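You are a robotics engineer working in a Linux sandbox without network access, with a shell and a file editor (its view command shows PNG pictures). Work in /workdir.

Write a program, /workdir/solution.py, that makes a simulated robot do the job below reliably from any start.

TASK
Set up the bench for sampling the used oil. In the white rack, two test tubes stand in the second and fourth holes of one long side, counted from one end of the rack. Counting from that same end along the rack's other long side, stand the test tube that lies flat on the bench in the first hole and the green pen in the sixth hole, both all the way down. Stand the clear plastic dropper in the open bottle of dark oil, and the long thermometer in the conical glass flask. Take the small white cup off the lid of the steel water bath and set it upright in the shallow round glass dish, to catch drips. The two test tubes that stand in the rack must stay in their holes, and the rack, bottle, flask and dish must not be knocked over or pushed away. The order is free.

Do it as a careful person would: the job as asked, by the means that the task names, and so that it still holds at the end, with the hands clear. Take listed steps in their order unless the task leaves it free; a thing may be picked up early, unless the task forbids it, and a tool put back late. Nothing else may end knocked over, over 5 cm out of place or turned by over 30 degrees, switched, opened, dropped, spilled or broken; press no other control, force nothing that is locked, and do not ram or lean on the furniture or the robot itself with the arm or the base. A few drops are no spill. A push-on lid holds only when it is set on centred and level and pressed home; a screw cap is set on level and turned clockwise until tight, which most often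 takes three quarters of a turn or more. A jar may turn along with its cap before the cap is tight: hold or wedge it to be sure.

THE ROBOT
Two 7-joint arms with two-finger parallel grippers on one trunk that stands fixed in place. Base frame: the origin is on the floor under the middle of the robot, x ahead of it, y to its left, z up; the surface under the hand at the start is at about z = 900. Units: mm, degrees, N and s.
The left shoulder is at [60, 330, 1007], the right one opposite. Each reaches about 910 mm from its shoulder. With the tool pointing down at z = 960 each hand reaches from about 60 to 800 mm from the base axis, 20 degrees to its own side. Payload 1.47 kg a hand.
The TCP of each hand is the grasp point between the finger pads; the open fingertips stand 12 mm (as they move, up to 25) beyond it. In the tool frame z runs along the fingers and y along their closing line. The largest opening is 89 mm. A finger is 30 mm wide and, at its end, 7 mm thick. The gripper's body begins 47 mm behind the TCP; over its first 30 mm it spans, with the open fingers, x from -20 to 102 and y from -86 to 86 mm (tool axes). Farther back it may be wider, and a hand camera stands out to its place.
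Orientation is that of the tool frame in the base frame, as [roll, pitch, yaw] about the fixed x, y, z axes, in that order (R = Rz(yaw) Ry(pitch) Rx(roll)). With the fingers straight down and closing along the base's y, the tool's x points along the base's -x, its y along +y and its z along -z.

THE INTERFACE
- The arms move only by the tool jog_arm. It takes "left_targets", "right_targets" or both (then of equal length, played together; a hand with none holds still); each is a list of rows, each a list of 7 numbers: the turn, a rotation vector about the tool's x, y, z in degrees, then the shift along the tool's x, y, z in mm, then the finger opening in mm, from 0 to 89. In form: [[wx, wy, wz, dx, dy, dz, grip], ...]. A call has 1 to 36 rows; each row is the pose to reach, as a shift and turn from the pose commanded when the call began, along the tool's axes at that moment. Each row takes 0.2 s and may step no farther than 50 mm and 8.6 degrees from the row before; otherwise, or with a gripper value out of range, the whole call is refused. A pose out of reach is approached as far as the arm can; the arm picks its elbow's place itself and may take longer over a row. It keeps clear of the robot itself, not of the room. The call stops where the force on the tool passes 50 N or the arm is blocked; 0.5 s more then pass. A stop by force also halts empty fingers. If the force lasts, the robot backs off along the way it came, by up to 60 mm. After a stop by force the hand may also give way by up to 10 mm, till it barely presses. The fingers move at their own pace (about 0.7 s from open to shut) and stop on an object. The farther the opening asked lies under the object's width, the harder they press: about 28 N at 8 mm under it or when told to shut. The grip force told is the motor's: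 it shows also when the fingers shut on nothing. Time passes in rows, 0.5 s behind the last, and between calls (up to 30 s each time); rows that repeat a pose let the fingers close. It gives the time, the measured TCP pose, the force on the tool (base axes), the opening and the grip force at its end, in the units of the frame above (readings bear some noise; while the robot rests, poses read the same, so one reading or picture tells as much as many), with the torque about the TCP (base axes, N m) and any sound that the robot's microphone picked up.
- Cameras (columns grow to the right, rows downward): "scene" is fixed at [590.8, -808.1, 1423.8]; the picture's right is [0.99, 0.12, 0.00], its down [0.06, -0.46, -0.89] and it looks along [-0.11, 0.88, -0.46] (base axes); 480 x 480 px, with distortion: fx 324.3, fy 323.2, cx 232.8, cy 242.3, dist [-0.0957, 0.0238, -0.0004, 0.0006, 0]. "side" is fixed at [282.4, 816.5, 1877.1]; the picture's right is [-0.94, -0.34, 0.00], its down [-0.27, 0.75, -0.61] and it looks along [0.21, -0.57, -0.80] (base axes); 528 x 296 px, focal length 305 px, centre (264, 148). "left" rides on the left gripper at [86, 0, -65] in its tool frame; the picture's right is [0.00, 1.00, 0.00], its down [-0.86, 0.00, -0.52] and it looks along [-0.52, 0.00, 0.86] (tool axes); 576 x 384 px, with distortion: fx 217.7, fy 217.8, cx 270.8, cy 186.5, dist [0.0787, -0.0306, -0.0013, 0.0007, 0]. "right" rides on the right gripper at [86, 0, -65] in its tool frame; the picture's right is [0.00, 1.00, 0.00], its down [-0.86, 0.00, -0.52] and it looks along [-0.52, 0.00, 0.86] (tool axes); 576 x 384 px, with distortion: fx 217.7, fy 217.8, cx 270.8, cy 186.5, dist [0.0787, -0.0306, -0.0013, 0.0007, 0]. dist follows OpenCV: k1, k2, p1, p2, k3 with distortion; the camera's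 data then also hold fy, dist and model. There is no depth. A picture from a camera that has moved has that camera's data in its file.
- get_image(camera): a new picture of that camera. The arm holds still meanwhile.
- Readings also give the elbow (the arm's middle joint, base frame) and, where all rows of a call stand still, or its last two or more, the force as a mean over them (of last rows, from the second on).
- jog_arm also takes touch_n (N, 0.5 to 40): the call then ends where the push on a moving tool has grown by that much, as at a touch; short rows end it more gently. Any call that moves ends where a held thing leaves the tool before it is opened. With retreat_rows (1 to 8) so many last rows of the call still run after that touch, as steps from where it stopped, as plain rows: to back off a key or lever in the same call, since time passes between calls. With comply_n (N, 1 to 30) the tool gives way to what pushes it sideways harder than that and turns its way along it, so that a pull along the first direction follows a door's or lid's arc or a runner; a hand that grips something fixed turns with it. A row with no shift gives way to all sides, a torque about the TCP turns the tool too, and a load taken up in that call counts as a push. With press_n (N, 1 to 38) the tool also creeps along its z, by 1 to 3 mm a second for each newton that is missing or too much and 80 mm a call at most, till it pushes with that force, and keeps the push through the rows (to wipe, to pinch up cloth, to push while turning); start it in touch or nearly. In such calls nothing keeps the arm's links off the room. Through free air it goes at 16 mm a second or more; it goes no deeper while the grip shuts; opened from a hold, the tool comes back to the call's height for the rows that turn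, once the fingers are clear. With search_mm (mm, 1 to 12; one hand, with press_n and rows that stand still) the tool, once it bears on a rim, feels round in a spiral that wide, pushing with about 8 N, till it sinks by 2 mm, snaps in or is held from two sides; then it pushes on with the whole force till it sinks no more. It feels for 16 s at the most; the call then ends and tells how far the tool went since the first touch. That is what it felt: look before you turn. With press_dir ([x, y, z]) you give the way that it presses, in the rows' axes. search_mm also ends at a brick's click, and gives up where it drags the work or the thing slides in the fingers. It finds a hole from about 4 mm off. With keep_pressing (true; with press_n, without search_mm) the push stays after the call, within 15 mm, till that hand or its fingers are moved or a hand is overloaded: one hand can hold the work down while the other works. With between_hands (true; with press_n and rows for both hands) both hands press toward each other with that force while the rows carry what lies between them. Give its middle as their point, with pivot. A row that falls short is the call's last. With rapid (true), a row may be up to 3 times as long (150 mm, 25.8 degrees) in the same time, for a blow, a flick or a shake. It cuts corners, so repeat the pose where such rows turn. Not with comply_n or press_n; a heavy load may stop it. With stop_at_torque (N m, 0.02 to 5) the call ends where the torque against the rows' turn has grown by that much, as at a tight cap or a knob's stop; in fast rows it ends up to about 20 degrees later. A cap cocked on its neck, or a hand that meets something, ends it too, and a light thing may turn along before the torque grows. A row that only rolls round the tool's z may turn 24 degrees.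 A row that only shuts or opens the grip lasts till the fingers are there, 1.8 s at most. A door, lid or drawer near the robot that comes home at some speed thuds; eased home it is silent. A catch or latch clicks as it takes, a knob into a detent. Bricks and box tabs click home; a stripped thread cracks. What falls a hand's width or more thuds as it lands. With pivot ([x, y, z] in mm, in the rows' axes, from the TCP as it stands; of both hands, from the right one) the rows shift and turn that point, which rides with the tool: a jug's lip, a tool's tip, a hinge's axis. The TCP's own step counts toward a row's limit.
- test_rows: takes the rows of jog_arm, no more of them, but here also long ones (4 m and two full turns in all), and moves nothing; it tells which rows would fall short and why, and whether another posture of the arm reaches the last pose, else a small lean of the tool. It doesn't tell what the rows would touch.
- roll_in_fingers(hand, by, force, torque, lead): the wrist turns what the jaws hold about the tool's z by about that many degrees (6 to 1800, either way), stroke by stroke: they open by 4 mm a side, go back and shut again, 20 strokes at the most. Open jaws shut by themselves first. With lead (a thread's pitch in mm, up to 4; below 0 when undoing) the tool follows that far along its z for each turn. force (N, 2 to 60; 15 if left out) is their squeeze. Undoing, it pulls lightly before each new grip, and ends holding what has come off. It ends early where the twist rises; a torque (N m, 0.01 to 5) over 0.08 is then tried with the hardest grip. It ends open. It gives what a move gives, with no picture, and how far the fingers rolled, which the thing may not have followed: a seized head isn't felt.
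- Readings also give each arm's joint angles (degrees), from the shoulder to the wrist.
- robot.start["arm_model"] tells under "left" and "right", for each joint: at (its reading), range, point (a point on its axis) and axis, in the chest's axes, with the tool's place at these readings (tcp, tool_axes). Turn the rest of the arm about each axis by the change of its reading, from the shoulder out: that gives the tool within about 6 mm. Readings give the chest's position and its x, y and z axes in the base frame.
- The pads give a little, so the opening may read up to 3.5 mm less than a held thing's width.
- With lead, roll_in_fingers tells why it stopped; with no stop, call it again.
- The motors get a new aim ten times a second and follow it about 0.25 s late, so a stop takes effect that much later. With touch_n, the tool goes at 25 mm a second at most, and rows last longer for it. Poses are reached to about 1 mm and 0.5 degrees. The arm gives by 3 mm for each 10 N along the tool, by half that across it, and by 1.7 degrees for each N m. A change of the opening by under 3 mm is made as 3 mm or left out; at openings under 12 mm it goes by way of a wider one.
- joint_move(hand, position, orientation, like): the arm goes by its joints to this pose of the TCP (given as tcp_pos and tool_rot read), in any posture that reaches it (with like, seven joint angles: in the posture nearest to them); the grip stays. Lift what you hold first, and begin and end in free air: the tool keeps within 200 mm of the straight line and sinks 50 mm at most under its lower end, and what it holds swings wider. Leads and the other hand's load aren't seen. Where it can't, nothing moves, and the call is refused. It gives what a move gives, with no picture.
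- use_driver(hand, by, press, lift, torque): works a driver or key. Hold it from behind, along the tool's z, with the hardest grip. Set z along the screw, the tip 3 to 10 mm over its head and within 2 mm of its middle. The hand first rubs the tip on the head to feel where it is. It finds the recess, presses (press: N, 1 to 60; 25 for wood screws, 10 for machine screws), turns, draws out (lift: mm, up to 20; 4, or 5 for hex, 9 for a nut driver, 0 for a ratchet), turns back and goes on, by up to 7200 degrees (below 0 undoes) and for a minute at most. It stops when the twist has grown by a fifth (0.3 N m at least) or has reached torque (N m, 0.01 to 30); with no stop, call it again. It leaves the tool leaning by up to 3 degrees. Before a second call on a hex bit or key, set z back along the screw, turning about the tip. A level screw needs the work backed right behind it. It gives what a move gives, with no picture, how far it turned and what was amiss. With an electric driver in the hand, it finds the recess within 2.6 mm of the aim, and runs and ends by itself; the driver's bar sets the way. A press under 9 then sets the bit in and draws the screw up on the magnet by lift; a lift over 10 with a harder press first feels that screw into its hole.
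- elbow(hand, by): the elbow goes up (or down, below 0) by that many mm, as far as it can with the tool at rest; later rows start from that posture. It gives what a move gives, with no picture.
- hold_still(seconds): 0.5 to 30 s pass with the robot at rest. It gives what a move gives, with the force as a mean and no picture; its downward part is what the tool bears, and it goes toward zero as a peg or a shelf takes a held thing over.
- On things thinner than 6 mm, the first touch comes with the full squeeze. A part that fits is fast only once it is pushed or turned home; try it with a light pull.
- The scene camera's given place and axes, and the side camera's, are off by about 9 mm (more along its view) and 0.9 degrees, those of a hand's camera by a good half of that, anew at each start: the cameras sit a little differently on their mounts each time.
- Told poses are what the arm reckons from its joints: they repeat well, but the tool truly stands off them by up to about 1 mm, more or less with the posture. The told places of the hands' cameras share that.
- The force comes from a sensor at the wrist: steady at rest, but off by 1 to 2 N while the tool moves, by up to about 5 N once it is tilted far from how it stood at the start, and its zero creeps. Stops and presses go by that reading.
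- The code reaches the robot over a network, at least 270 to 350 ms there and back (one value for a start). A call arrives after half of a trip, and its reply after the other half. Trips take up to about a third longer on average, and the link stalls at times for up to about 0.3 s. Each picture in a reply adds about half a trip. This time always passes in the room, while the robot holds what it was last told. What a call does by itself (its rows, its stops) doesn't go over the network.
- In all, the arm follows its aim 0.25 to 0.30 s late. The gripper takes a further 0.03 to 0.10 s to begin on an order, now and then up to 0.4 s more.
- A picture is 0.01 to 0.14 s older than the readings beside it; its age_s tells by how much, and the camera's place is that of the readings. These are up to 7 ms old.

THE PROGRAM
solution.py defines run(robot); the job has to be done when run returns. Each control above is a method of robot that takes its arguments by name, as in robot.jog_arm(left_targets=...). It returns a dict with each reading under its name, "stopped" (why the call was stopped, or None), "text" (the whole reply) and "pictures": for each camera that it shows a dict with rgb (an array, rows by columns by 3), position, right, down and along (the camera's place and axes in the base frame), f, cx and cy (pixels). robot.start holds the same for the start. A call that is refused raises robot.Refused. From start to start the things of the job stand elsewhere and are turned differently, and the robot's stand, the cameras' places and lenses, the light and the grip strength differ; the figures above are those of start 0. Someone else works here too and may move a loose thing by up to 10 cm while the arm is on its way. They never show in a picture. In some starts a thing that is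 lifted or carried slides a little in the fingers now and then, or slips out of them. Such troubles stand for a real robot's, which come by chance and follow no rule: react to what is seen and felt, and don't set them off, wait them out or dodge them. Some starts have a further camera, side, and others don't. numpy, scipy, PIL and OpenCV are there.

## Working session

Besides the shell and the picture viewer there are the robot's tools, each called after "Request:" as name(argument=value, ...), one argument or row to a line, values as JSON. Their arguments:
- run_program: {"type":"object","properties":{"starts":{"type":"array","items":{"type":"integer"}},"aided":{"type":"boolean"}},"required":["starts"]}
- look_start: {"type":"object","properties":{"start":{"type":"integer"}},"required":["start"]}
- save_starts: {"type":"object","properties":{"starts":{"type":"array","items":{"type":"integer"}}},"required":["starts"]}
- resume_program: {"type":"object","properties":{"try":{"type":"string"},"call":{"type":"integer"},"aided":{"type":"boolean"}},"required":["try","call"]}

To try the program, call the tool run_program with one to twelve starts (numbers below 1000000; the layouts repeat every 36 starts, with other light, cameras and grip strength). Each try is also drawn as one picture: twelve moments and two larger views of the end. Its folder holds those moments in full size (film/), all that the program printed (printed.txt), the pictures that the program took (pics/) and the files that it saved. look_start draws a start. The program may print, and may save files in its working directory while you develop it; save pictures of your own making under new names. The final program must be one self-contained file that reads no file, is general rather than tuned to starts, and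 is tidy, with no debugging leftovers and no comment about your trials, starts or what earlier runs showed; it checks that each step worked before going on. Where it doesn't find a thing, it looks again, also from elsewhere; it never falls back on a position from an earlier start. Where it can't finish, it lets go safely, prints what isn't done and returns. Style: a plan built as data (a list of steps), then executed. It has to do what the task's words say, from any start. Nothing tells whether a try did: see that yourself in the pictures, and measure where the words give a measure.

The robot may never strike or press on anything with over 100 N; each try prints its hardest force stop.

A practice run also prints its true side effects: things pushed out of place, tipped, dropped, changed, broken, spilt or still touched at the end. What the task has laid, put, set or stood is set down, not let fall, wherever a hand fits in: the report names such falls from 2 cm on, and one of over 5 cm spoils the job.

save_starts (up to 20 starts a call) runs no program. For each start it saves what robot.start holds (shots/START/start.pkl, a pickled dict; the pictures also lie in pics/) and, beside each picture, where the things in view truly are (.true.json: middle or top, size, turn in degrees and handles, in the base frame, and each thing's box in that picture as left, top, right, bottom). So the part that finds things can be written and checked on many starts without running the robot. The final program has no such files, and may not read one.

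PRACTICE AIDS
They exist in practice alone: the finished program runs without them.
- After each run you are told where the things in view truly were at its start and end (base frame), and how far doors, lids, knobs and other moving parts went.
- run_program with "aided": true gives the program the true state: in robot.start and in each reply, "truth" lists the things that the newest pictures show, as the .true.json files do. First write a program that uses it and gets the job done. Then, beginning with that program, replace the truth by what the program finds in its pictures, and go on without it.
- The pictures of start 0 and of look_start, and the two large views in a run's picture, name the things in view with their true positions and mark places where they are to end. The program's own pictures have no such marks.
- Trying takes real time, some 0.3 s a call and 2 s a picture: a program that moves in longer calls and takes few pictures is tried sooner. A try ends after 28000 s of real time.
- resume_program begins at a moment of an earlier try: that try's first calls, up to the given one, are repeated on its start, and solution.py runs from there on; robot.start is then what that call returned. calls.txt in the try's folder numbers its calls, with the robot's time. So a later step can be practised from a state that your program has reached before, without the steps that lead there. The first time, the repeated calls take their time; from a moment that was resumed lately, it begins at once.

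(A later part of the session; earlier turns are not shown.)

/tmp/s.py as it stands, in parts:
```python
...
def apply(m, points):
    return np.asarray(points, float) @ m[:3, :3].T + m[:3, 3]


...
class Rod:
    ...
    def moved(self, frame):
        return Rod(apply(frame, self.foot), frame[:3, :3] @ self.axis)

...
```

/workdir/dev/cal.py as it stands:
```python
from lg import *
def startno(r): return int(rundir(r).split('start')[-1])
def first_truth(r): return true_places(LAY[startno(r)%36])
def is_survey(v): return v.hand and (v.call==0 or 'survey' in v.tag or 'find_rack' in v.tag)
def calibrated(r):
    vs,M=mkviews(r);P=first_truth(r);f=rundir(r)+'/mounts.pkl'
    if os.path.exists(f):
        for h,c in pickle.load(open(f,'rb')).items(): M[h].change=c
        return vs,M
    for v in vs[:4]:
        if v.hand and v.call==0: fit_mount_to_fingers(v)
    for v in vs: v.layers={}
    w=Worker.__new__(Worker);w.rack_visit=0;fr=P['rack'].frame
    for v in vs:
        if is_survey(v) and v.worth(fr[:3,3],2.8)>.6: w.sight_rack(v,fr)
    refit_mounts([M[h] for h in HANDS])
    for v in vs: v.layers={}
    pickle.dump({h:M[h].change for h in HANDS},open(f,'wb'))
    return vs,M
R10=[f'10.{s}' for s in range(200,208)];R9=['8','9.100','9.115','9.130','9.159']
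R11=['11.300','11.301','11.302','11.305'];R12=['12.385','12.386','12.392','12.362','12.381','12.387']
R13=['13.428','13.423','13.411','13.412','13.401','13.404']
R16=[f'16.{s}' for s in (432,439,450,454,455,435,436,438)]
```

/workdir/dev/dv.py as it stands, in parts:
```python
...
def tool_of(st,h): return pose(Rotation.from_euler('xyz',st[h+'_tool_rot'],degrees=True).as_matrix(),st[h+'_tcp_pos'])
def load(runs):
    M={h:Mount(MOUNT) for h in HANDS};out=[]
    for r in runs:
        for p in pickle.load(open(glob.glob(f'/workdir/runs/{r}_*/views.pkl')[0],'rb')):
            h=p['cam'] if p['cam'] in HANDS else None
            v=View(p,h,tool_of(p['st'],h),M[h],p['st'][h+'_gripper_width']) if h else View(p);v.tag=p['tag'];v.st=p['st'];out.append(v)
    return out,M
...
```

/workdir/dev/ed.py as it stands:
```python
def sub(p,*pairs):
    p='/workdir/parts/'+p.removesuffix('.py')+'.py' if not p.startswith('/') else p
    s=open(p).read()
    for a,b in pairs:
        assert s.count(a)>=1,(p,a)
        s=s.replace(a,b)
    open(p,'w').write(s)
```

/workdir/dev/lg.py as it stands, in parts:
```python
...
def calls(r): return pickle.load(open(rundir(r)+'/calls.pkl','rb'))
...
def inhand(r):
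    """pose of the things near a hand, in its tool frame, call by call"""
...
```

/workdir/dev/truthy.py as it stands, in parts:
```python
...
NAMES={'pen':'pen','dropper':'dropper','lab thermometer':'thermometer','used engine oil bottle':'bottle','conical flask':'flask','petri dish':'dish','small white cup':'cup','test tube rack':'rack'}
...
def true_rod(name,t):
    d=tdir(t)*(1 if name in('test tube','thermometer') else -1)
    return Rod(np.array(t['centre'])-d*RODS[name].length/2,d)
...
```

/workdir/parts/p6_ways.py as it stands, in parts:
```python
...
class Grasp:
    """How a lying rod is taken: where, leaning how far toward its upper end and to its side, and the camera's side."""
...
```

```bash
cd /workdir && cat dev/nt.sh dev/lg.py dev/sv.py; echo ---463; cat runs/018_start463/notes.txt | cut -c1-200 | sed -n 20,90p
```

```text
# notes of a run, compact
cut -d' ' -f2,4- /workdir/runs/$(printf %03d ${1%.*})_start${1#*.}/notes.txt | grep -E "${2:-.}" | sed 's/test tube/tube/; s/thermometer/ther/; s/dropper/drop/; s/left to go/LEFT/' | tr '\n' '|'; echo
from truthy import *
def rundir(r):
    a,_,b=str(r).partition('.');return sorted(glob.glob(f'/workdir/runs/{int(a):03d}_start{b or "*"}'))[0]
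def calls(r): return pickle.load(open(rundir(r)+'/calls.pkl','rb'))
def logs(r): return pickle.load(open(rundir(r)+'/views.pkl','rb'))
def mkviews(r,M=None):
    M=M or {h:Mount(MOUNT) for h in HANDS};out=[]
    for l in logs(r):
        v=View(l['picture'],l['hand'],l['tool'],M.get(l['hand']),l['opening'],l['load']);v.tag=l['tag'];v.truth=l['truth'];v.call=l['call'];out.append(v)
    return out,M
def sheet(vs,idx,cols=3,k=1,out='a.png'):
    ims=[]
    for i in idx:
        im=big(vs[i],k);cv2.putText(im,f"{i} {vs[i].hand} {vs[i].tag[-30:]}",(3,14),0,.45,(0,0,255));ims.append(im)
    cv2.imwrite(out,grid(ims,cols))
def inhand(r):
    """pose of the things near a hand, in its tool frame, call by call"""
    for i,(n,k,rd,T,dt) in enumerate(calls(r)):
        if 'time' not in rd or not T or n=='get_image': continue
        for h in HANDS:
            if rd[h+'_finger_force']<5: continue
            I=np.linalg.inv(tool_of(rd,h))
            for t in T:
                nm=NAMES.get(t['name'],t['name'])
                if nm in RODS:
                    rod=true_rod(nm,t).moved(I);s=-(rod.foot-[0,0,20])@rod.axis
                    if np.linalg.norm(rod.at(np.clip(s,0,RODS[nm].length))-[0,0,20])<25: yield i+1,n,h,nm,rod,rd
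                elif nm=='cup' and np.linalg.norm(apply(I,t['centre']))<50: yield i+1,n,h,nm,Rod(apply(I,t['centre']),np.array([0,0,t['tilt']])),rd
if __name__=='__main__':
    if sys.argv[1]=='hand':
        for i,n,h,nm,rod,rd in inhand(sys.argv[2]): print(i,n[:3],h[0],nm[:4],rod.foot.round(),round(np.degrees(np.arctan2(rod.axis[2],rod.axis[0]))) if nm!='cup' else rod.axis[2],rd[h+'_gripper_width'],rd[h+'_finger_force'])
    if sys.argv[1]=='list':
        print([(i,l['hand'],l['tag'].split()[-2:]) for i,l in enumerate(logs(sys.argv[2]))])
    if sys.argv[1]=='show': sheet(mkviews(sys.argv[2])[0],eval(sys.argv[3]),int(sys.argv[4]),float(sys.argv[5]))
# show views: sv.py "[(run,idx),...]" cols scale
from cal import *
ims=[];cache={}
for r,i in eval(sys.argv[1]):
    if r not in cache: cache[r]=logs(r)
    l=cache[r][i];k=float(sys.argv[3]);im=cv2.resize(np.ascontiguousarray(l['picture']['rgb'][...,::-1]),None,fx=k,fy=k,interpolation=cv2.INTER_AREA);cv2.putText(im,f'{r} v{i} {l["hand"]}',(3,12),0,.4,(0,0,255));ims.append(im)
cv2.imwrite('a.png',grid(ims,int(sys.argv[2])))
---463
133 v28 t241 over bottle 0.52 0.52
138 v29 t248 over flask 0.46 0.46
138 v29 t248 grasp pen 18.5 right g114 p0
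144 v30 t258 lies pen e-1,-0.3,-0d 0.85
146 v31 t261 lies pen e-2,0.2,-1d 0.79
149 v31 t267 grip pen -1.00 11.9
155 v32 t275 stands rack e2.3 0.53 0.76
160 v33 t282 over rack 0.00 0.01
163 v34 t292 left to go pen 0.00 -1.3
173 v35 t308 in place pen 0.66
175 v36 t311 over flask 0.56 0.56
175 v36 t311 grasp dropper 19.3 right g137 p0
181 v37 t324 lies dropper e-2,-0.6,1d 0.85
183 v38 t327 lies dropper e-2,0.4,1d 0.74
186 v38 t333 grip dropper -1.3 12.9
191 v38 t343 STOP stopped (right hand): the held thing left the tool; the commanded pose is now the measured one
191 v38 t343 SETBACK Dropped stopped (right hand): the held thing left the tool; the commanded pose is now the measured one
200 v40 t356 dropper e-1006,61.2,130d 0.15 0.07
205 v41 t365 close dropper e-995,75.4,133d 0.11 0.02 e-998,75.3,129d 0.16 0.07
205 v41 t365 dropper e-998,75.3,129d 0.16 0.07
211 v42 t375 close dropper e-940,108.8,-115d 0.10 0.02 e-918,125.6,-141d 0.09 0.01
211 v42 t375 dropper e-940,108.8,-115d 0.10 0.02
261 v54 t446 dropper e-1032,226.0,40d 0.16 0.10
265 v55 t458 close dropper e-978,174.9,128d 0.18 0.05 e-976,174.0,130d 0.16 0.05
265 v55 t458 dropper e-978,174.9,128d 0.18 0.05
269 v56 t472 close dropper e-988,191.7,132d 0.22 0.06 e-983,192.3,47d 0.25 0.01
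269 v56 t472 dropper e-983,192.3,47d 0.25 0.01
271 v57 t483 close dropper e-988,191.7,132d 0.21 0.02 e-978,180.2,127d 0.15 0.01
271 v57 t483 dropper e-988,191.7,132d 0.21 0.02
271 v57 t483 SETBACK Missing the dropper is not to be seen
280 v58 t508 cup e2.5 0.54 1.0
280 v58 t508 cup left 45
284 v59 t516 stands cup e0.7 0.74
286 v60 t518 stands cup e0.7 0.74
289 v60 t524 grip cup -1.7 1.9 29.2
297 v61 t535 stands dish e1.3 0.69 2.1
302 v62 t543 over dish 0.00 0.11
304 v62 t549 left to go cup -3.6
310 v63 t558 in place cup 0.72
320 v64 t572 over bottle 0.58 0.58
320 v64 t572 grasp thermometer 17.1 right g195 p12
325 v65 t584 lies thermometer e-2,0.8,-0d 0.90
327 v66 t587 lies thermometer e-2,0.3,-0d 0.94
330 v66 t592 grip thermometer -1.1 10.9
331 v66 t594 STOP stopped in row 8 (right hand): the held thing left the tool; the commanded pose is now the measured one
331 v66 t594 SETBACK Dropped stopped in row 8 (right hand): the held thing left the tool; the commanded pose is now the measured one
342 v68 t610 thermometer e-1,-0.0,0d 0.74 0.40
347 v69 t619 over bottle 0.51 0.51
347 v69 t619 grasp thermometer 17.2 right g195 p12
353 v70 t631 lies thermometer e-1,0.0,-0d 0.76
355 v71 t634 lies thermometer e-1,-0.0,-1d 0.79
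358 v71 t640 grip thermometer -0.87 10.9
366 v72 t654 stands flask e5.3 0.43 4.7
369 v73 t659 over flask 0.12 0.12
373 v74 t675 left to go thermometer 0.00 -1.2
379 v75 t686 in place thermometer 0.52
433 v87 t767 dropper e-1177,92.8,-140d 0.10 0.04
438 v87 t783 dropper e-1177,92.8,-140d 0.10 0.04
438 v87 t783 dropper e-1177,92.8,-140d 0.10 0.04
438 v87 t783 dropper e-1177,92.8,-140d 0.10 0.04
438 v87 t783 SETBACK Missing the dropper is not to be seen
```

```bash
cd /workdir && echo ---464; cat runs/018_start464/notes.txt | cut -c1-200 | grep -n -i -A3 -B3 "cup\|STOP" | cut -c1-200 | head -70; echo ---450;  cat runs/018_start450/notes.txt | cut -c1-200 | tail -42
```

```text
---464
50-231 v44 t489 over bottle 0.00 0.03
51-235 v45 t502 left to go dropper 0.00 -0.50
52-240 v46 t509 in place dropper 0.32
53:246 v47 t518 cup e2.5 0.53 1.0
54:246 v47 t518 cup right 67c
55:250 v48 t533 stands cup e1.5 0.41
56:252 v49 t535 stands cup e2.3 0.51
57:255 v49 t541 grip cup 3.7 4.0 29.2
58-262 v50 t553 stands dish e1.9 0.75 1.2
59:263 v50 t556 STOP stopped (right hand): the held thing left the tool; the commanded pose is now the measured one
60:263 v50 t556 SETBACK Dropped stopped (right hand): the held thing left the tool; the commanded pose is now the measured one
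61:273 v52 t569 cup e482.0 0.05 1.0
62:279 v53 t578 cup e837.8 0.11 1.0
63:282 v54 t582 close cup e699.4 0.08 1.0 e698.7 0.01 1.0
64:282 v54 t582 cup e699.4 0.08 1.0
65:285 v55 t586 cup e692.8 0.10 1.0
66:287 v56 t588 close cup e649.9 0.07 1.0 e650.6 0.11 1.0
67:287 v56 t588 cup e650.6 0.11 1.0
68:291 v57 t594 close cup e720.9 0.05 1.0 e724.5 0.06 1.0
69:291 v57 t594 cup e724.5 0.06 1.0
70:343 v69 t670 cup e784.3 0.03 1.0
71:343 v69 t670 SETBACK Missing the cup is not to be seen
72-348 v70 t682 over bottle -1.0 0.10
73-348 v70 t682 grasp thermometer 40.1 right g195 p24
74-354 v71 t703 lies thermometer e-2,-0.1,0d 0.75
--
78-383 v74 t749 over flask 0.15 0.15
79-387 v75 t764 left to go thermometer 0.00 -1.3
80-393 v76 t774 in place thermometer 0.77
81:399 v77 t783 cup e771.4 0.11 1.0
82:405 v78 t791 close cup e774.1 0.09 1.0 e774.7 0.08 1.0
83:405 v78 t791 cup e774.1 0.09 1.0
84:409 v79 t796 cup e710.7 0.09 1.0
85:411 v80 t799 close cup e710.6 0.07 1.0 e712.0 0.07 1.0
86:411 v80 t799 cup e712.0 0.07 1.0
87:467 v92 t884 cup e668.3 0.03 1.0
88:467 v92 t884 SETBACK Missing the cup is not to be seen
---450
248 v46 t477 lies dropper e-1,-0.2,1d 0.77
251 v46 t483 grip dropper -1.4 12.7
256 v47 t491 stands bottle e1.4 0.70 1.0
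260 v48 t499 over bottle 0.00 0.00
264 v49 t513 left to go dropper 0.00 0.10
269 v50 t521 in place dropper 0.44
277 v51 t532 cup e2.2 0.33 1.0
277 v51 t532 cup left 45
281 v52 t539 stands cup e1.1 0.74
283 v53 t541 stands cup e1.3 0.70
286 v53 t547 grip cup -1.2 1.3 29.3
294 v54 t559 stands dish e0.6 0.69 1.7
297 v55 t563 over dish 0.00 0.09
299 v55 t570 left to go cup -1.9
304 v56 t577 in place cup 0.58
304 v56 t577 grasp thermometer 17.8 right g195 p12
314 v57 t601 lies thermometer e-0,0.4,-0d 0.95
316 v58 t604 lies thermometer e0,0.4,-0d 0.89
319 v58 t609 grip thermometer -0.97 10.8
326 v59 t622 stands flask e1.3 0.54 2.2
328 v59 t626 STOP stopped (right hand): the held thing left the tool; the commanded pose is now the measured one
328 v59 t626 SETBACK Dropped stopped (right hand): the held thing left the tool; the commanded pose is now the measured one
348 v61 t656 thermometer e1,0.2,1d 0.56 0.38
348 v61 t656 grasp thermometer inf None None
348 v61 t656 shift thermometer inf None None
348 v61 t656 SETBACK Setback there is no way to take the thermometer
362 v63 t693 thermometer e-0,1.6,1d 0.73 0.40
362 v63 t693 grasp thermometer inf None None
362 v63 t693 shift thermometer inf None None
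362 v63 t693 SETBACK Setback there is no way to take the thermometer
366 v65 t714 thermometer e0,0.0,1d 0.74 0.36
366 v65 t714 grasp thermometer inf None None
366 v65 t714 shift thermometer inf None None
366 v65 t714 SETBACK Setback there is no way to take the thermometer
370 v67 t733 thermometer e2,-0.0,1d 0.74 0.39
370 v67 t733 grasp thermometer inf None None
370 v67 t733 shift thermometer inf None None
370 v67 t733 SETBACK Setback there is no way to take the thermometer
374 v69 t752 thermometer e0,-0.9,1d 0.73 0.41
374 v69 t752 grasp thermometer inf None None
374 v69 t752 shift thermometer inf None None
374 v69 t752 SETBACK Setback there is no way to take the thermometer
```

```bash
cd /workdir/dev && cat > x1.py <<'E'
from lg import *
def show(r,a,b,name):
    C=calls(r)
    for i in range(a-1,b):
        n,k,rd,T,dt=C[i]
        if 'time' not in rd: print(i+1,n,rd);continue
        h=k.get('hand') or ('left' if 'left_targets' in k else 'right')
        if n=='get_image': h=k['camera']
        t=[(np.round(t['centre']).tolist(),t.get('tilt')) for t in (T or []) if NAMES.get(t['name'],t['name'])==name]
        print(i+1,n[:5],h[0],'t%.1f'%rd['time'],np.round(rd[h+'_tcp_pos']).tolist(),np.round(rd[h+'_tool_rot']).tolist(),rd[h+'_gripper_width'],rd[h+'_finger_force'],np.round(rd[h+'_joint angles']).astype(int).tolist(),t,(rd.get('stopped') or '')[:30],rd.get('sound') or '')
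if __name__=='__main__':
    show(sys.argv[1],int(sys.argv[2]),int(sys.argv[3]),sys.argv[4])
E
python x1.py 18.463 185 193 dropper; echo; python x1.py 18.464 253 265 cup; echo; python x1.py 18.450 318 330 thermometer; echo; python x1.py 18.463 329 333 thermometer
```

```text
185 jog_a r t330.9 [484.0, -246.0, 925.0] [-180.0, 0.0, 103.0] 32.6 0.0 [-22, -5, 33, 129, 3, 56, -94] [([495.0, -301.0, 907.0], 0)] stopped in row 5 (right hand): 
186 jog_a r t332.7 [484.0, -246.0, 926.0] [-180.0, 0.0, 103.0] 12.9 28.0 [-22, -5, 33, 129, 3, 56, -94] [([496.0, -301.0, 908.0], 2)]  
187 jog_a r t335.1 [482.0, -244.0, 1091.0] [-180.0, 0.0, 103.0] 12.9 28.0 [-21, -11, 29, 106, 5, 83, -96] [([495.0, -299.0, 1073.0], 2)]  
188 joint r t338.0 [509.0, -126.0, 1100.0] [165.0, -6.0, 113.0] 12.9 28.2 [-14, -11, 32, 110, 15, 66, -99] [([535.0, -173.0, 1076.0], 19)]  
189 joint r t339.4 [509.0, -20.0, 1123.0] [150.0, -11.0, 122.0] 12.9 27.9 [-7, -12, 35, 113, 24, 48, -101] [([545.0, -59.0, 1095.0], 33)]  
190 joint r t341.0 [504.0, -77.0, 1141.0] [150.0, -28.0, 101.0] 12.9 27.9 [-16, -23, 33, 122, 44, 50, -95] [([521.0, -116.0, 1099.0], 41)]  
191 joint r t342.6 [494.0, -131.0, 1175.0] [154.0, -47.0, 80.0] 0.0 22.6 [-16, -34, 25, 130, 59, 49, -86] [([316.0, -201.0, 864.0], 56)] stopped (right hand): the held 
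192 hold_ r t344.5 [494.0, -131.0, 1175.0] [154.0, -47.0, 80.0] 0.0 22.9 [-16, -33, 24, 130, 59, 49, -87] [([115.0, -328.0, 4.0], 108)]  
193 jog_a r t346.3 [494.0, -131.0, 1175.0] [154.0, -47.0, 80.0] 40.1 0.1 [-16, -33, 24, 130, 59, 49, -87] [([115.0, -328.0, 4.0], 108)]  

253 jog_a r t536.4 [864.0, -69.0, 1250.0] [179.0, -67.0, 19.0] 43.5 0.1 [13, 51, 16, 32, -18, 31, 6] [([887.0, -60.0, 1198.0], 0)]  
254 jog_a r t539.4 [872.0, -67.0, 1228.0] [-180.0, -67.0, 18.0] 43.5 0.1 [13, 53, 16, 32, -18, 30, 6] [([887.0, -60.0, 1198.0], 0)] stopped in row 9 (right hand): 
255 jog_a r t540.6 [872.0, -67.0, 1229.0] [-180.0, -67.0, 18.0] 29.2 16.0 [13, 53, 16, 32, -18, 30, 6] [([887.0, -60.0, 1198.0], 1)]  
256 jog_a r t542.3 [826.0, -82.0, 1304.0] [-180.0, -67.0, 18.0] 28.7 15.8 [10, 38, 17, 45, -17, 32, 7] [([842.0, -77.0, 1274.0], 6)]  
257 joint r t545.4 [805.0, -108.0, 1378.0] [-165.0, -74.0, 2.0] 28.7 16.2 [7, 32, 18, 48, -14, 27, 9] [([824.0, -100.0, 1350.0], 8)]  
258 joint r t547.8 [720.0, 23.0, 1252.0] [170.0, -56.0, 30.0] 28.7 15.3 [14, 23, 22, 68, -32, 36, 22] [([731.0, 24.0, 1220.0], 18)]  
259 joint r t549.2 [601.0, 82.0, 1135.0] [154.0, -41.0, 45.0] 28.7 15.9 [26, 14, 21, 90, -46, 45, 34] [([609.0, 73.0, 1104.0], 36)]  
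260 joint r t551.3 [602.0, -6.0, 1083.0] [158.0, -31.0, 24.0] 28.7 15.7 [13, 14, 31, 93, -45, 59, 42] [([602.0, -18.0, 1051.0], 43)]  
261 joint r t552.6 [581.0, -93.0, 1042.0] [157.0, -22.0, 7.0] 28.7 16.1 [7, 13, 33, 96, -41, 72, 50] [([572.0, -105.0, 1012.0], 52)]  
262 get_image {'stopped': None, 'text': 'taken', 'taken': ''}
263 joint r t555.6 [598.0, -90.0, 1094.0] [161.0, -43.0, 4.0] 22.4 0.1 [6, 3, 31, 106, -52, 55, 65] [([409.0, -119.0, 890.0], 95)] stopped (right hand): the held 
264 hold_ r t557.4 [598.0, -90.0, 1094.0] [161.0, -43.0, 4.0] 22.4 0.1 [6, 3, 31, 106, -52, 55, 65] [([88.0, -436.0, 12.0], 6)]  
265 jog_a r t559.8 [599.0, -91.0, 1093.0] [161.0, -43.0, 4.0] 40.5 0.1 [6, 3, 31, 107, -52, 55, 64] [([88.0, -434.0, 11.0], 0)]  

318 jog_a r t607.4 [477.0, -24.0, 928.0] [180.0, 12.0, -106.0] 30.5 0.2 [-72, -29, 96, 117, 45, 59, 109] [([490.0, 24.0, 905.0], 0)] stopped in row 5 (right hand): 
319 jog_a r t609.1 [477.0, -24.0, 929.0] [180.0, 12.0, -106.0] 10.8 28.0 [-72, -29, 96, 117, 45, 59, 109] [([490.0, 24.0, 906.0], 0)]  
320 jog_a r t612.3 [437.0, -50.0, 1094.0] [-180.0, 12.0, -105.0] 10.8 27.6 [-48, -29, 64, 107, 36, 82, 115] [([450.0, -1.0, 1070.0], 0)]  
321 joint r t615.7 [532.0, -146.0, 1147.0] [-161.0, 2.0, -93.0] 10.8 27.9 [-46, -18, 59, 102, 12, 69, 105] [([545.0, -101.0, 1117.0], 21)]  
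322 joint r t617.4 [620.0, -238.0, 1202.0] [-147.0, -15.0, -84.0] 10.8 28.6 [-42, -8, 53, 97, -12, 56, 96] [([634.0, -200.0, 1164.0], 42)]  
323 joint r t618.9 [695.0, -313.0, 1246.0] [-141.0, -36.0, -75.0] 10.8 27.8 [-44, 2, 52, 92, -35, 44, 85] [([710.0, -287.0, 1199.0], 61)]  
324 joint r t620.4 [732.0, -312.0, 1194.0] [-169.0, -55.0, -34.0] 10.8 28.2 [-40, 10, 51, 94, -55, 37, 67] [([738.0, -308.0, 1138.0], 68)]  
325 joint r t621.8 [756.0, -284.0, 1134.0] [145.0, -52.0, 26.0] 10.8 27.7 [-36, 17, 48, 97, -74, 30, 50] [([760.0, -304.0, 1081.0], 70)]  
326 get_image {'stopped': None, 'text': 'taken', 'taken': ''}
327 joint r t624.5 [799.0, -246.0, 1244.0] [154.0, -68.0, 25.0] 10.8 28.5 [-26, 22, 39, 82, -66, 19, 46] [([817.0, -254.0, 1191.0], 82)]  
328 joint r t626.1 [812.0, -225.0, 1347.0] [162.0, -82.0, 24.0] 0.0 22.8 [-23, 27, 41, 68, -62, 11, 43] [([1063.0, -176.0, 906.0], 1)] stopped (right hand): the held 
329 hold_ r t627.9 [812.0, -225.0, 1347.0] [162.0, -82.0, 24.0] 0.0 22.8 [-23, 27, 41, 68, -62, 11, 43] [([1063.0, -176.0, 906.0], 0)]  
330 jog_a r t629.8 [812.0, -225.0, 1347.0] [162.0, -82.0, 24.0] 40.1 0.1 [-23, 27, 41, 68, -62, 11, 43] [([1063.0, -176.0, 906.0], 0)]  

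329 jog_a r t590.2 [421.0, -183.0, 928.0] [180.0, 12.0, -90.0] 30.9 0.1 [-39, -25, 52, 139, 37, 60, 81] [([420.0, -133.0, 905.0], 0)] stopped in row 4 (right hand): 
330 jog_a r t591.9 [421.0, -183.0, 929.0] [-180.0, 12.0, -90.0] 10.9 28.1 [-39, -25, 52, 139, 36, 60, 81] [([421.0, -133.0, 905.0], 0)]  
331 jog_a r t594.2 [420.0, -185.0, 1088.0] [180.0, 12.0, -90.0] 0.0 22.4 [-39, -29, 41, 117, 30, 87, 86] [([433.0, -150.0, 906.0], 89)] stopped in row 8 (right hand): 
332 hold_ r t596.1 [420.0, -185.0, 1088.0] [180.0, 12.0, -90.0] 0.0 23.0 [-39, -29, 41, 117, 30, 87, 86] [([434.0, -150.0, 906.0], 90)]  
333 jog_a r t597.9 [420.0, -185.0, 1088.0] [180.0, 12.0, -90.0] 40.1 0.2 [-39, -29, 41, 117, 30, 87, 86] [([434.0, -150.0, 906.0], 90)]  
```

View /workdir/runs/018_start463/film.png

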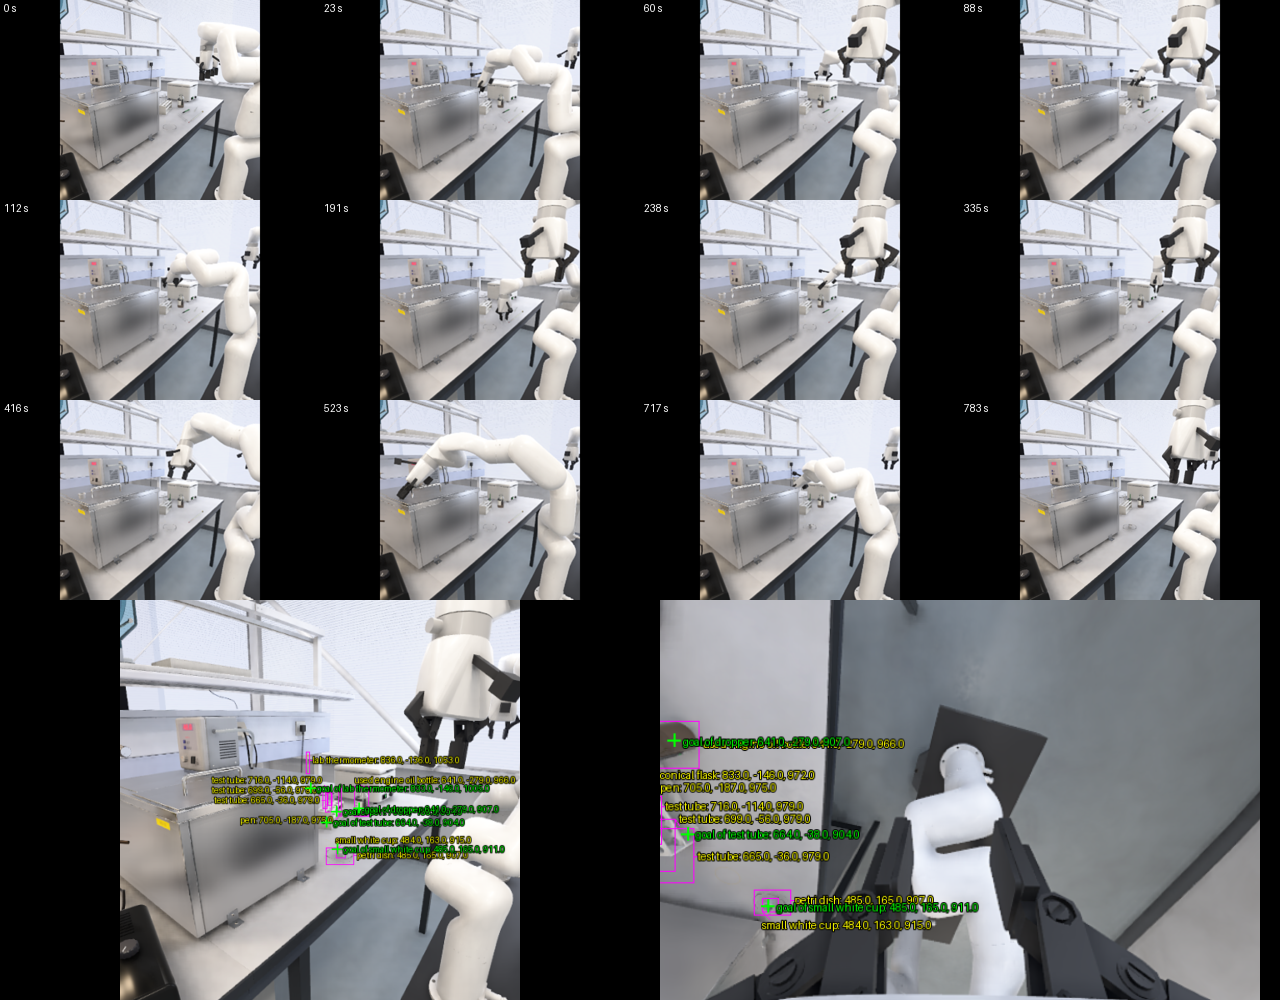

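```bash
cd /workdir/dev && cat > x2.py <<'E'
from lg import *
import os
tot=0;carries=0
for d in sorted(glob.glob('/workdir/runs/*')):
    if not os.path.exists(d+'/calls.pkl'): continue
    r=os.path.basename(d);no=int(r[:3]);st=r.split('start')[1]
    if no==17 or no<8: continue
    try: C=pickle.load(open(d+'/calls.pkl','rb'))
    except Exception as e: continue
    tot+=1
    rows=list(inhand(f'{no}.{st}'))
    # group by carry
    groups=[]
    for row in rows:
        if groups and groups[-1][-1][3]==row[3] and row[0]-groups[-1][-1][0]<4 and groups[-1][-1][2]==row[2]: groups[-1].append(row)
        else: groups.append([row])
    out=[]
    for g in groups:
        if len(g)<1: continue
        carries+=1
        sl=np.linalg.norm(g[-1][4].foot-g[min(1,len(g)-1)][4].foot)
        nxt=[c for c in C[g[-1][0]:g[-1][0]+2] if 'left the tool' in (c[2].get('stopped') or '')]
        out.append('%s%.0fs/%.0f%s'%(g[0][3][:3],g[-1][5]['time']-g[0][5]['time'],sl,'!OUT' if nxt else ''))
    print(no,st,' '.join(out))
print(tot,carries)
E
python x2.py
```

```text
8 1 tes23s/2 pen2s/0 pen10s/0 dro24s/155 cup22s/0 the26s/2
9 100 tes23s/1 dro15s/1 dro2s/0 dro20s/16 cup25s/2 the30s/1
9 115 tes22s/0 pen11s/2 dro3s/0 dro15s/1 cup17s/2 the28s/1
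9 130 tes9s/2 tes16s/3 pen10s/1 pen20s/142 dro2s/0 dro0s/0 dro5s/1 cup16s/2 the8s/35 the4s/0
9 159 tes35s/6 pen2s/0 pen10s/1 dro24s/156 cup21s/3 the30s/3
10 200 
10 201 
10 202 
10 203 
10 204 
10 205 
10 206 
10 207 
11 300 tes19s/2 pen18s/141 dro26s/155 cup16s/2 the3s/0 the2s/0 the15s/0
11 301 tes38s/3 pen10s/1 pen20s/141 dro2s/0 dro16s/1 cup18s/2 the31s/1
11 302 tes24s/3 pen2s/0 pen10s/1 dro6s/12 dro15s/0 cup17s/2 the28s/54
11 305 tes23s/1 pen6s/9 pen10s/0 dro0s/0 dro0s/0 dro0s/0 dro0s/0 dro0s/0 dro0s/0 dro0s/0 dro0s/0 dro2s/0 dro20s/1 cup17s/1 the27s/2
12 362 tes9s/1 tes30s/5 pen14s/1 pen2s/0 pen12s/1 dro3s/0 dro0s/0 dro0s/0 dro16s/1 cup22s/3 the48s/2
12 381 tes24s/4 pen9s/2 pen14s/1 dro29s/155 cup17s/1 the31s/5
12 385 tes10s/7 tes28s/5 pen21s/143 dro26s/156 cup26s/1 the31s/2
12 386 tes20s/3 pen20s/143 dro24s/156 cup17s/2 the12s/3 the29s/2
12 387 pen20s/142 dro3s/0 dro14s/1 cup22s/0 the29s/1 tes9s/1 tes20s/2
12 392 tes9s/2 tes21s/2 pen18s/142 dro9s/1 dro26s/156 the32s/5
13 401 tes25s/1 pen2s/0 pen11s/1 dro10s/2 dro28s/154 cup24s/2 the29s/3
13 404 tes9s/2 tes28s/2 pen22s/141 dro33s/154 cup19s/1 the31s/3
13 411 tes31s/2 pen0s/0!OUT pen20s/10 dro27s/155 the30s/5
13 412 tes33s/2 pen2s/0 pen11s/1 dro27s/153 cup23s/2 the34s/31
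13 423 pen22s/142 dro14s/1 cup22s/1 the29s/1
13 428 tes8s/1 tes22s/2 pen2s/0 pen10s/1 dro2s/0 dro14s/1 cup16s/1 the28s/2
16 432 tes9s/2 tes41s/4 pen6s/29 pen12s/1 dro2s/0 dro16s/4 cup22s/2 the0s/0!OUT the35s/2
16 435 tes43s/3 pen10s/1 pen6s/36 pen14s/2 dro7s/14 dro15s/0 cup30s/1 the6s/79 the22s/18
16 436 tes26s/2 pen8s/29 pen11s/0 dro2s/0 dro15s/1 cup26s/1 the38s/3
16 438 tes27s/3 pen5s/31 pen13s/22 dro5s/15 dro16s/7 cup21s/1 the33s/1
16 439 tes36s/0 pen11s/1 pen8s/20 pen13s/23 dro6s/9 dro19s/13 cup24s/1 the34s/3
16 450 tes29s/2 pen10s/3 pen5s/32 pen10s/1 dro6s/23 dro15s/1 cup23s/1 the9s/37!OUT
16 454 tes9s/0 tes25s/1 pen16s/2 pen0s/0 pen11s/0 dro2s/0 dro17s/1 cup18s/1 the13s/36 the17s/3
16 455 tes30s/1 pen7s/16 pen13s/16 dro14s/1 dro2s/0 dro16s/1 cup22s/0 the14s/17
18 450 tes38s/8 pen16s/1 pen6s/24 pen13s/1 dro6s/30 dro14s/1 cup23s/1 the15s/13!OUT
18 461 tes26s/2 pen9s/32 pen12s/1 dro6s/19 dro16s/14 cup21s/3 the3s/0 the27s/20
18 462 tes18s/1 tes30s/2 pen2s/0 pen13s/11 dro2s/0 dro14s/1 cup25s/1 the39s/2
18 463 tes29s/3 pen5s/34 pen13s/2 dro5s/31 cup25s/2 the0s/0!OUT the2s/0 the18s/1
18 464 tes9s/0 tes25s/2 pen5s/55 pen12s/1 dro9s/1 dro3s/0 dro13s/1 cup12s/1!OUT the53s/1
18 465 tes34s/3 pen31s/19 dro2s/0 dro14s/2 cup25s/2 the37s/2
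18 466 tes25s/2 pen5s/32 pen14s/11 dro2s/0 dro16s/2 cup28s/1 the39s/2
18 467 tes5s/28 tes33s/12 pen6s/36 pen14s/1 dro3s/0 dro18s/8 cup30s/2 the0s/0!OUT the3s/0 the26s/34
45 278
```

```bash
cd /workdir/runs && for d in 011* 012* 013* 016* 018*; do echo -n "$d: "; grep -E "grasp (thermometer)|shift thermometer|grip thermometer|left the tool" $d/notes.txt | grep -v SETBACK | cut -d' ' -f4- | sed 's/thermometer //; s/stopped.*left the tool.*/OUT/; s/STOP //' | tr '\n' '|' | cut -c1-170; echo; done
```

```text
011_start300: grasp 21.4 right g255 p0|grip -1.1 10.8|

011_start301: grasp 14.8 right g195 p0|grip -1.9 10.8|

011_start302: grasp 23.4 right g195 p24|grip -1.1 10.8|

011_start305: grasp 17.0 right g195 p12|grip -1.3 10.8|

012_start362: grasp 12.0 left g195 p0|grip -1.2 10.8|

012_start381: grasp 21.2 right g195 p12|grip -1.8 10.9|

012_start385: grasp 18.7 right g195 p0|grip -1.6 10.8|

012_start386: grasp 62.2 right g195 p12|shift 59.1 right g48 p-15 cf|grip -2.2 10.8|grasp 33.4 right g195 p24|grip -2.2 10.8|

012_start387: grasp 14.8 right g195 p0|grasp 12.0 right g195 p0|grip -0.90 10.8|

012_start392: grasp 40.6 right g255 p24|grip -1.2 10.8|

013_start401: grasp 15.2 right g195 p12|grasp 16.3 right g195 p12|grip -0.97 10.7|

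013_start404: grasp 12.4 right g195 p0|grip -0.70 10.6|

013_start411: OUT|grasp 32.4 left g175 p0|grip -0.80 10.8|

013_start412: grasp 25.1 left g195 p0|grip -0.60 10.9|

013_start423: grasp 17.1 right g195 p12|grip -0.97 10.8|

013_start428: grasp 39.7 right g195 p12|grip -1.2 10.8|

016_start432: grasp 15.7 right g195 p12|grip -1.4 10.8|OUT|grasp 17.4 right g195 p12|grip -1.6 10.8|

016_start435: grasp 16.3 right g195 p12|grip -2.5 10.8|

016_start436: grasp 18.8 right g195 p12|grip -1.2 10.8|

016_start438: grasp 13.2 right g195 p0|grip -1.2 10.8|

016_start439: grasp 13.9 right g195 p0|grip -1.1 10.8|

016_start450: grasp 17.8 right g195 p12|grip -1.1 10.8|OUT|

016_start454: grasp 27.4 right g195 p24|grip -1.2 10.9|

016_start455: grasp 27.2 right g220 p12|grip -1.3 10.8|

018_start450: grasp 17.8 right g195 p12|grip -0.97 10.8|OUT|grasp inf None None|shift inf None None|grasp inf None None|shift inf None None|grasp inf None None|shift inf None None|gras

018_start461: grasp 22.9 right g195 p12|grip -1.5 10.8|

018_start462: grasp 12.4 right g195 p0|grip -1.7 10.8|

018_start463: OUT|grasp 17.1 right g195 p12|grip -1.1 10.9|OUT|grasp 17.2 right g195 p12|grip -0.87 10.9|

018_start464: OUT|grasp 40.1 right g195 p24|grip -1.1 10.9|

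018_start465: grasp 23.1 right g195 p12|grip -1.2 10.8|

018_start466: grasp 17.1 right g175 p0|grip -2.0 10.8|

018_start467: grasp 30.2 right g220 p12|grip -0.27 11.2|OUT|grasp 30.3 right g220 p12|grip -0.87 10.8|
```

```bash
cd /workdir/dev && grep -n "def fingertip" -A8 ../parts/p2_space.py; grep -n "def true_rod" -A16 truthy.py; cat > x3.py <<'E'
from lg import *
import os
for d in sorted(glob.glob('/workdir/runs/*')):
    if not os.path.exists(d+'/calls.pkl'): continue
    r=os.path.basename(d);no=int(r[:3]);st=r.split('start')[1]
    if no==17 or no<11: continue
    C=pickle.load(open(d+'/calls.pkl','rb'))
    for i,(n,k,rd,T,dt) in enumerate(C):
        if n!='jog_arm' or 'time' not in rd: continue
        key=[x for x in k if x.endswith('targets')][0];h=key.split('_')[0]
        rows=k[key]
        if len(rows)==3 and rows[0][6]>5 and rows[-1][6]==0 and T:
            I=np.linalg.inv(tool_of(rd,h))
            for t in T:
                nm=NAMES.get(t['name'],t['name'])
                if nm!=sys.argv[1]: continue
                rod=true_rod(nm,t).moved(I)
                s=-(rod.foot-[0,0,20])@rod.axis
                if np.linalg.norm(rod.at(np.clip(s,0,RODS[nm].length))-[0,0,20])>15: continue
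                z=[rod.at((x-rod.foot[0])/rod.axis[0]) for x in(-15,0,15)]
                out=[j for j in range(i+1,min(i+14,len(C))) if 'left the tool' in (C[j][2].get('stopped') or '')]
                print(no,st,h[0],'depth',[round(float(TIP-p[2]),1) for p in z],'y %.1f'%z[1][1],rd[h+'_gripper_width'],rd[h+'_finger_force'],'OUT+%d'%(out[0]-i) if out else '')
E
python x3.py thermometer
```

```text
25:def fingertip(opening):
26-    """How far the fingertips stand beyond the TCP."""
27-    return 25.3 - 13.1 * (abs(opening - 20.0) / 69.0) ** 2.2
28-
29-
30-BODY_SPHERES = np.concatenate([
31-    beads((0, -29, -68), (0, 29, -68), 24), beads((0, -23, -95), (0, 23, -95), 31),
32-    beads((0, -15, -125), (0, 15, -125), 38), beads((40, 0, -130), (90, 0, -90), 11, spacing=1.5),
33-    [[95, 0, -82, 26], [-43, 0, -100, 27], [0, 45, -160, 15], [0, -45, -160, 15]]])
5:def true_rod(name,t):
6-    d=tdir(t)*(1 if name in('test tube','thermometer') else -1)
7-    return Rod(np.array(t['centre'])-d*RODS[name].length/2,d)
8-def true_places(things,old=None):
9-    P=dict(old or {});rk=[np.array(t['top']) for t in things if t['name']=='rk'];st=[]
10-    for t in things:
11-        n=NAMES.get(t['name'])
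12-        if t['name']=='test tube':
13-            if abs(t['tilt'])<45 : n='test tube'
14-            else: st.append(np.array(t['centre']))
15-        if n in RODS: P[n]=true_rod(n,t)
16-        elif n in VESSELS: P[n]=np.r_[t['centre'][:2],VESSELS[n].rim_z]
17-        elif n=='cup': P[n]=np.r_[t['centre'][:2],t['foot_top_z'][1]]
18-    if len(rk)==2 and len(st)>=2 and 'rack' not in P:
19-        mid=(rk[0]+rk[1])/2;u=unit(rk[1]-rk[0]);m=np.mean(st[:2],0)
20-        if (m-mid)@u>0: u=-u
21-        n=np.cross(UP,u);side=int(np.sign((m-mid)@n))
12 362 l depth [4.1, 4.2, 4.3] y -0.2 10.8 23.0 
12 381 r depth [-0.2, 3.0, 6.2] y 1.0 10.9 21.0 
12 385 r depth [5.6, 5.6, 5.6] y 0.5 10.8 24.5 
12 386 r depth [-1.3, 2.7, 6.6] y 0.9 10.8 27.6 
12 386 r depth [-6.3, 0.4, 7.1] y 0.5 10.8 28.0 
12 387 r depth [5.2, 5.1, 5.0] y -0.0 10.8 21.7 
12 392 r depth [-7.4, -0.7, 6.0] y -0.5 10.8 27.7 
13 401 r depth [-1.2, 2.0, 5.2] y -0.8 10.7 28.1 
13 404 r depth [5.0, 5.0, 5.0] y -1.2 10.6 27.6 
13 411 l depth [5.4, 6.0, 6.6] y -0.3 10.8 27.8 
13 412 l depth [9.8, 12.7, 15.5] y 1.9 10.9 28.1 
13 423 r depth [-0.8, 2.3, 5.4] y 0.3 10.8 25.1 
13 428 r depth [-0.8, 2.3, 5.4] y 0.2 10.8 25.2 
16 432 r depth [-0.9, 2.3, 5.5] y -0.2 10.8 27.6 OUT+1
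16 432 r depth [0.0, 3.2, 6.4] y 0.2 10.8 28.1 
16 435 r depth [0.2, 3.3, 6.5] y 1.0 10.8 28.3 
16 436 r depth [-1.9, 1.3, 4.5] y 0.2 10.8 28.2 
16 438 r depth [5.4, 5.4, 5.4] y 0.1 10.8 27.4 
16 439 r depth [5.6, 5.5, 5.4] y -0.9 10.8 23.7 
16 450 r depth [-1.1, 2.1, 5.3] y -0.0 10.8 28.0 OUT+5
16 454 r depth [-7.2, -0.6, 6.0] y 0.5 10.9 27.9 
16 455 r depth [-0.5, 2.6, 5.8] y -0.2 10.8 27.3 
18 450 r depth [-1.0, 2.2, 5.4] y -0.4 10.8 28.0 OUT+9
18 461 r depth [-0.5, 2.6, 5.8] y -0.1 10.8 27.9 
18 462 r depth [5.8, 5.7, 5.6] y -0.4 10.8 27.9 
18 463 r depth [-2.4, 0.9, 4.1] y -0.0 10.9 28.1 OUT+1
18 464 r depth [-7.5, -0.9, 5.8] y -0.8 10.9 28.4 
18 465 r depth [-0.9, 2.4, 5.6] y 0.5 10.8 27.4 
18 466 r depth [6.5, 6.6, 6.7] y 0.4 10.8 28.0 
18 467 r depth [9.9, 16.6, 23.2] y 0.8 11.2 20.0 OUT+1
18 467 r depth [9.0, 15.1, 21.1] y 0.4 10.8 20.2 
```

```bash
cd /workdir/dev && cat > x4.py <<'E'
from lg import *
import os
for d in sorted(glob.glob('/workdir/runs/*')):
    if not os.path.exists(d+'/calls.pkl'): continue
    r=os.path.basename(d);no=int(r[:3]);st=r.split('start')[1]
    if no==17 or no<8 or no==10: continue
    C=pickle.load(open(d+'/calls.pkl','rb'))
    held={};out=[]
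    for i,(n,k,rd,T,dt) in enumerate(C):
        if 'time' not in rd or not T: continue
        for h in HANDS:
            I=np.linalg.inv(tool_of(rd,h))
            on=rd[h+'_finger_force']>8 and rd[h+'_gripper_width']>3
            if on and h not in held:
                best=None
                for t in T:
                    nm=NAMES.get(t['name'],t['name'])
                    if nm in RODS or nm=='cup':
                        c=apply(I,t['centre']);sc=np.hypot(c[1],0)+abs(t['centre'][2]-rd[h+'_tcp_pos'][2]+20)+0.1*np.linalg.norm(c)
                        if best is None or sc<best[0]: best=(sc,t['name'],c)
                held[h]=dict(name=best[1],c=best[2],t=rd['time'],ev=[],n=0)
            elif on:
                H=held[h];cs=[apply(I,t['centre']) for t in T if t['name']==H['name']]
                if not cs: continue
                c=min(cs,key=lambda c:np.linalg.norm(c-H['c']));dd=c-H['c'];H['n']+=1
                if np.linalg.norm(dd)>2.6 and 'touch_n' not in k: H['ev'].append('%.0fs%s'%(rd['time']-H['t'],np.round(dd).astype(int).tolist()))
                H['c']=c
            elif h in held:
                H=held.pop(h)
                if 'left the tool' in (rd.get('stopped') or ''): H['ev'].append('%.0fs OUT'%(rd['time']-H['t']))
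                if H['ev']: out.append(NAMES.get(H['name'],H['name'])[:4]+' '+' '.join(H['ev']).replace(', ',','))
    print(no,st,' | '.join(out))
E
python x4.py
```

```text
8 1 
9 100 
9 115 
9 130 drop 14s[0,0,3] | ther 6s[2,-1,4]
9 159 
11 300 
11 301 
11 302 
11 305 drop 2s[2,0,4]
12 362 
12 381 
12 385 
12 386 
12 387 
12 392 
13 401 cup 12s[-1,0,-3]
13 404 
13 411 pen 2s OUT | pen 5s[2,-1,3] 7s[1,1,2]
13 412 
13 423 
13 428 
16 432 test 3s[2,-1,2] | cup 7s[1,2,-2] | ther 2s OUT
16 435 test 2s[3,0,1] | pen 14s[0,0,-3]
16 436 
16 438 
16 439 
16 450 ther 10s OUT
16 454 pen 3s[0,-1,-3]
16 455 
18 450 test 5s[2,0,2] | pen 18s[0,-1,-4] | ther 17s OUT
18 461 pen 28s[0,-1,-3]
18 462 
18 463 drop 10s OUT | ther 2s OUT
18 464 cup 15s OUT
18 465 
18 466 
18 467 ther 2s OUT
```

```bash
cd /workdir/dev && mkdir -p bak/ctx8_a && cp ../parts/*.py bak/ctx8_a/ && cat ed.py && python - <<'E'
from ed import sub
sub('p6_ways',("""    grasps = [(2.0 * k + abs(pitch) / 4 + (pitch < 0) * 3, Grasp(grip, pitch, pitch > 35))
""","""    grasps = [(2.0 * k + abs(pitch) / 4 + (pitch < 0) * 3 + bool(pitch) * 45 / kind.radius, Grasp(grip, pitch, pitch > 35))
"""))
E
grep -n "bool(pitch)" ../parts/p6_ways.py
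```

```text
def sub(p,*pairs):
    p='/workdir/parts/'+p.removesuffix('.py')+'.py' if not p.startswith('/') else p
    s=open(p).read()
    for a,b in pairs:
        assert s.count(a)>=1,(p,a)
        s=s.replace(a,b)
    open(p,'w').write(s)
58:    grasps = [(2.0 * k + abs(pitch) / 4 + (pitch < 0) * 3 + bool(pitch) * 45 / kind.radius, Grasp(grip, pitch, pitch > 35))
```

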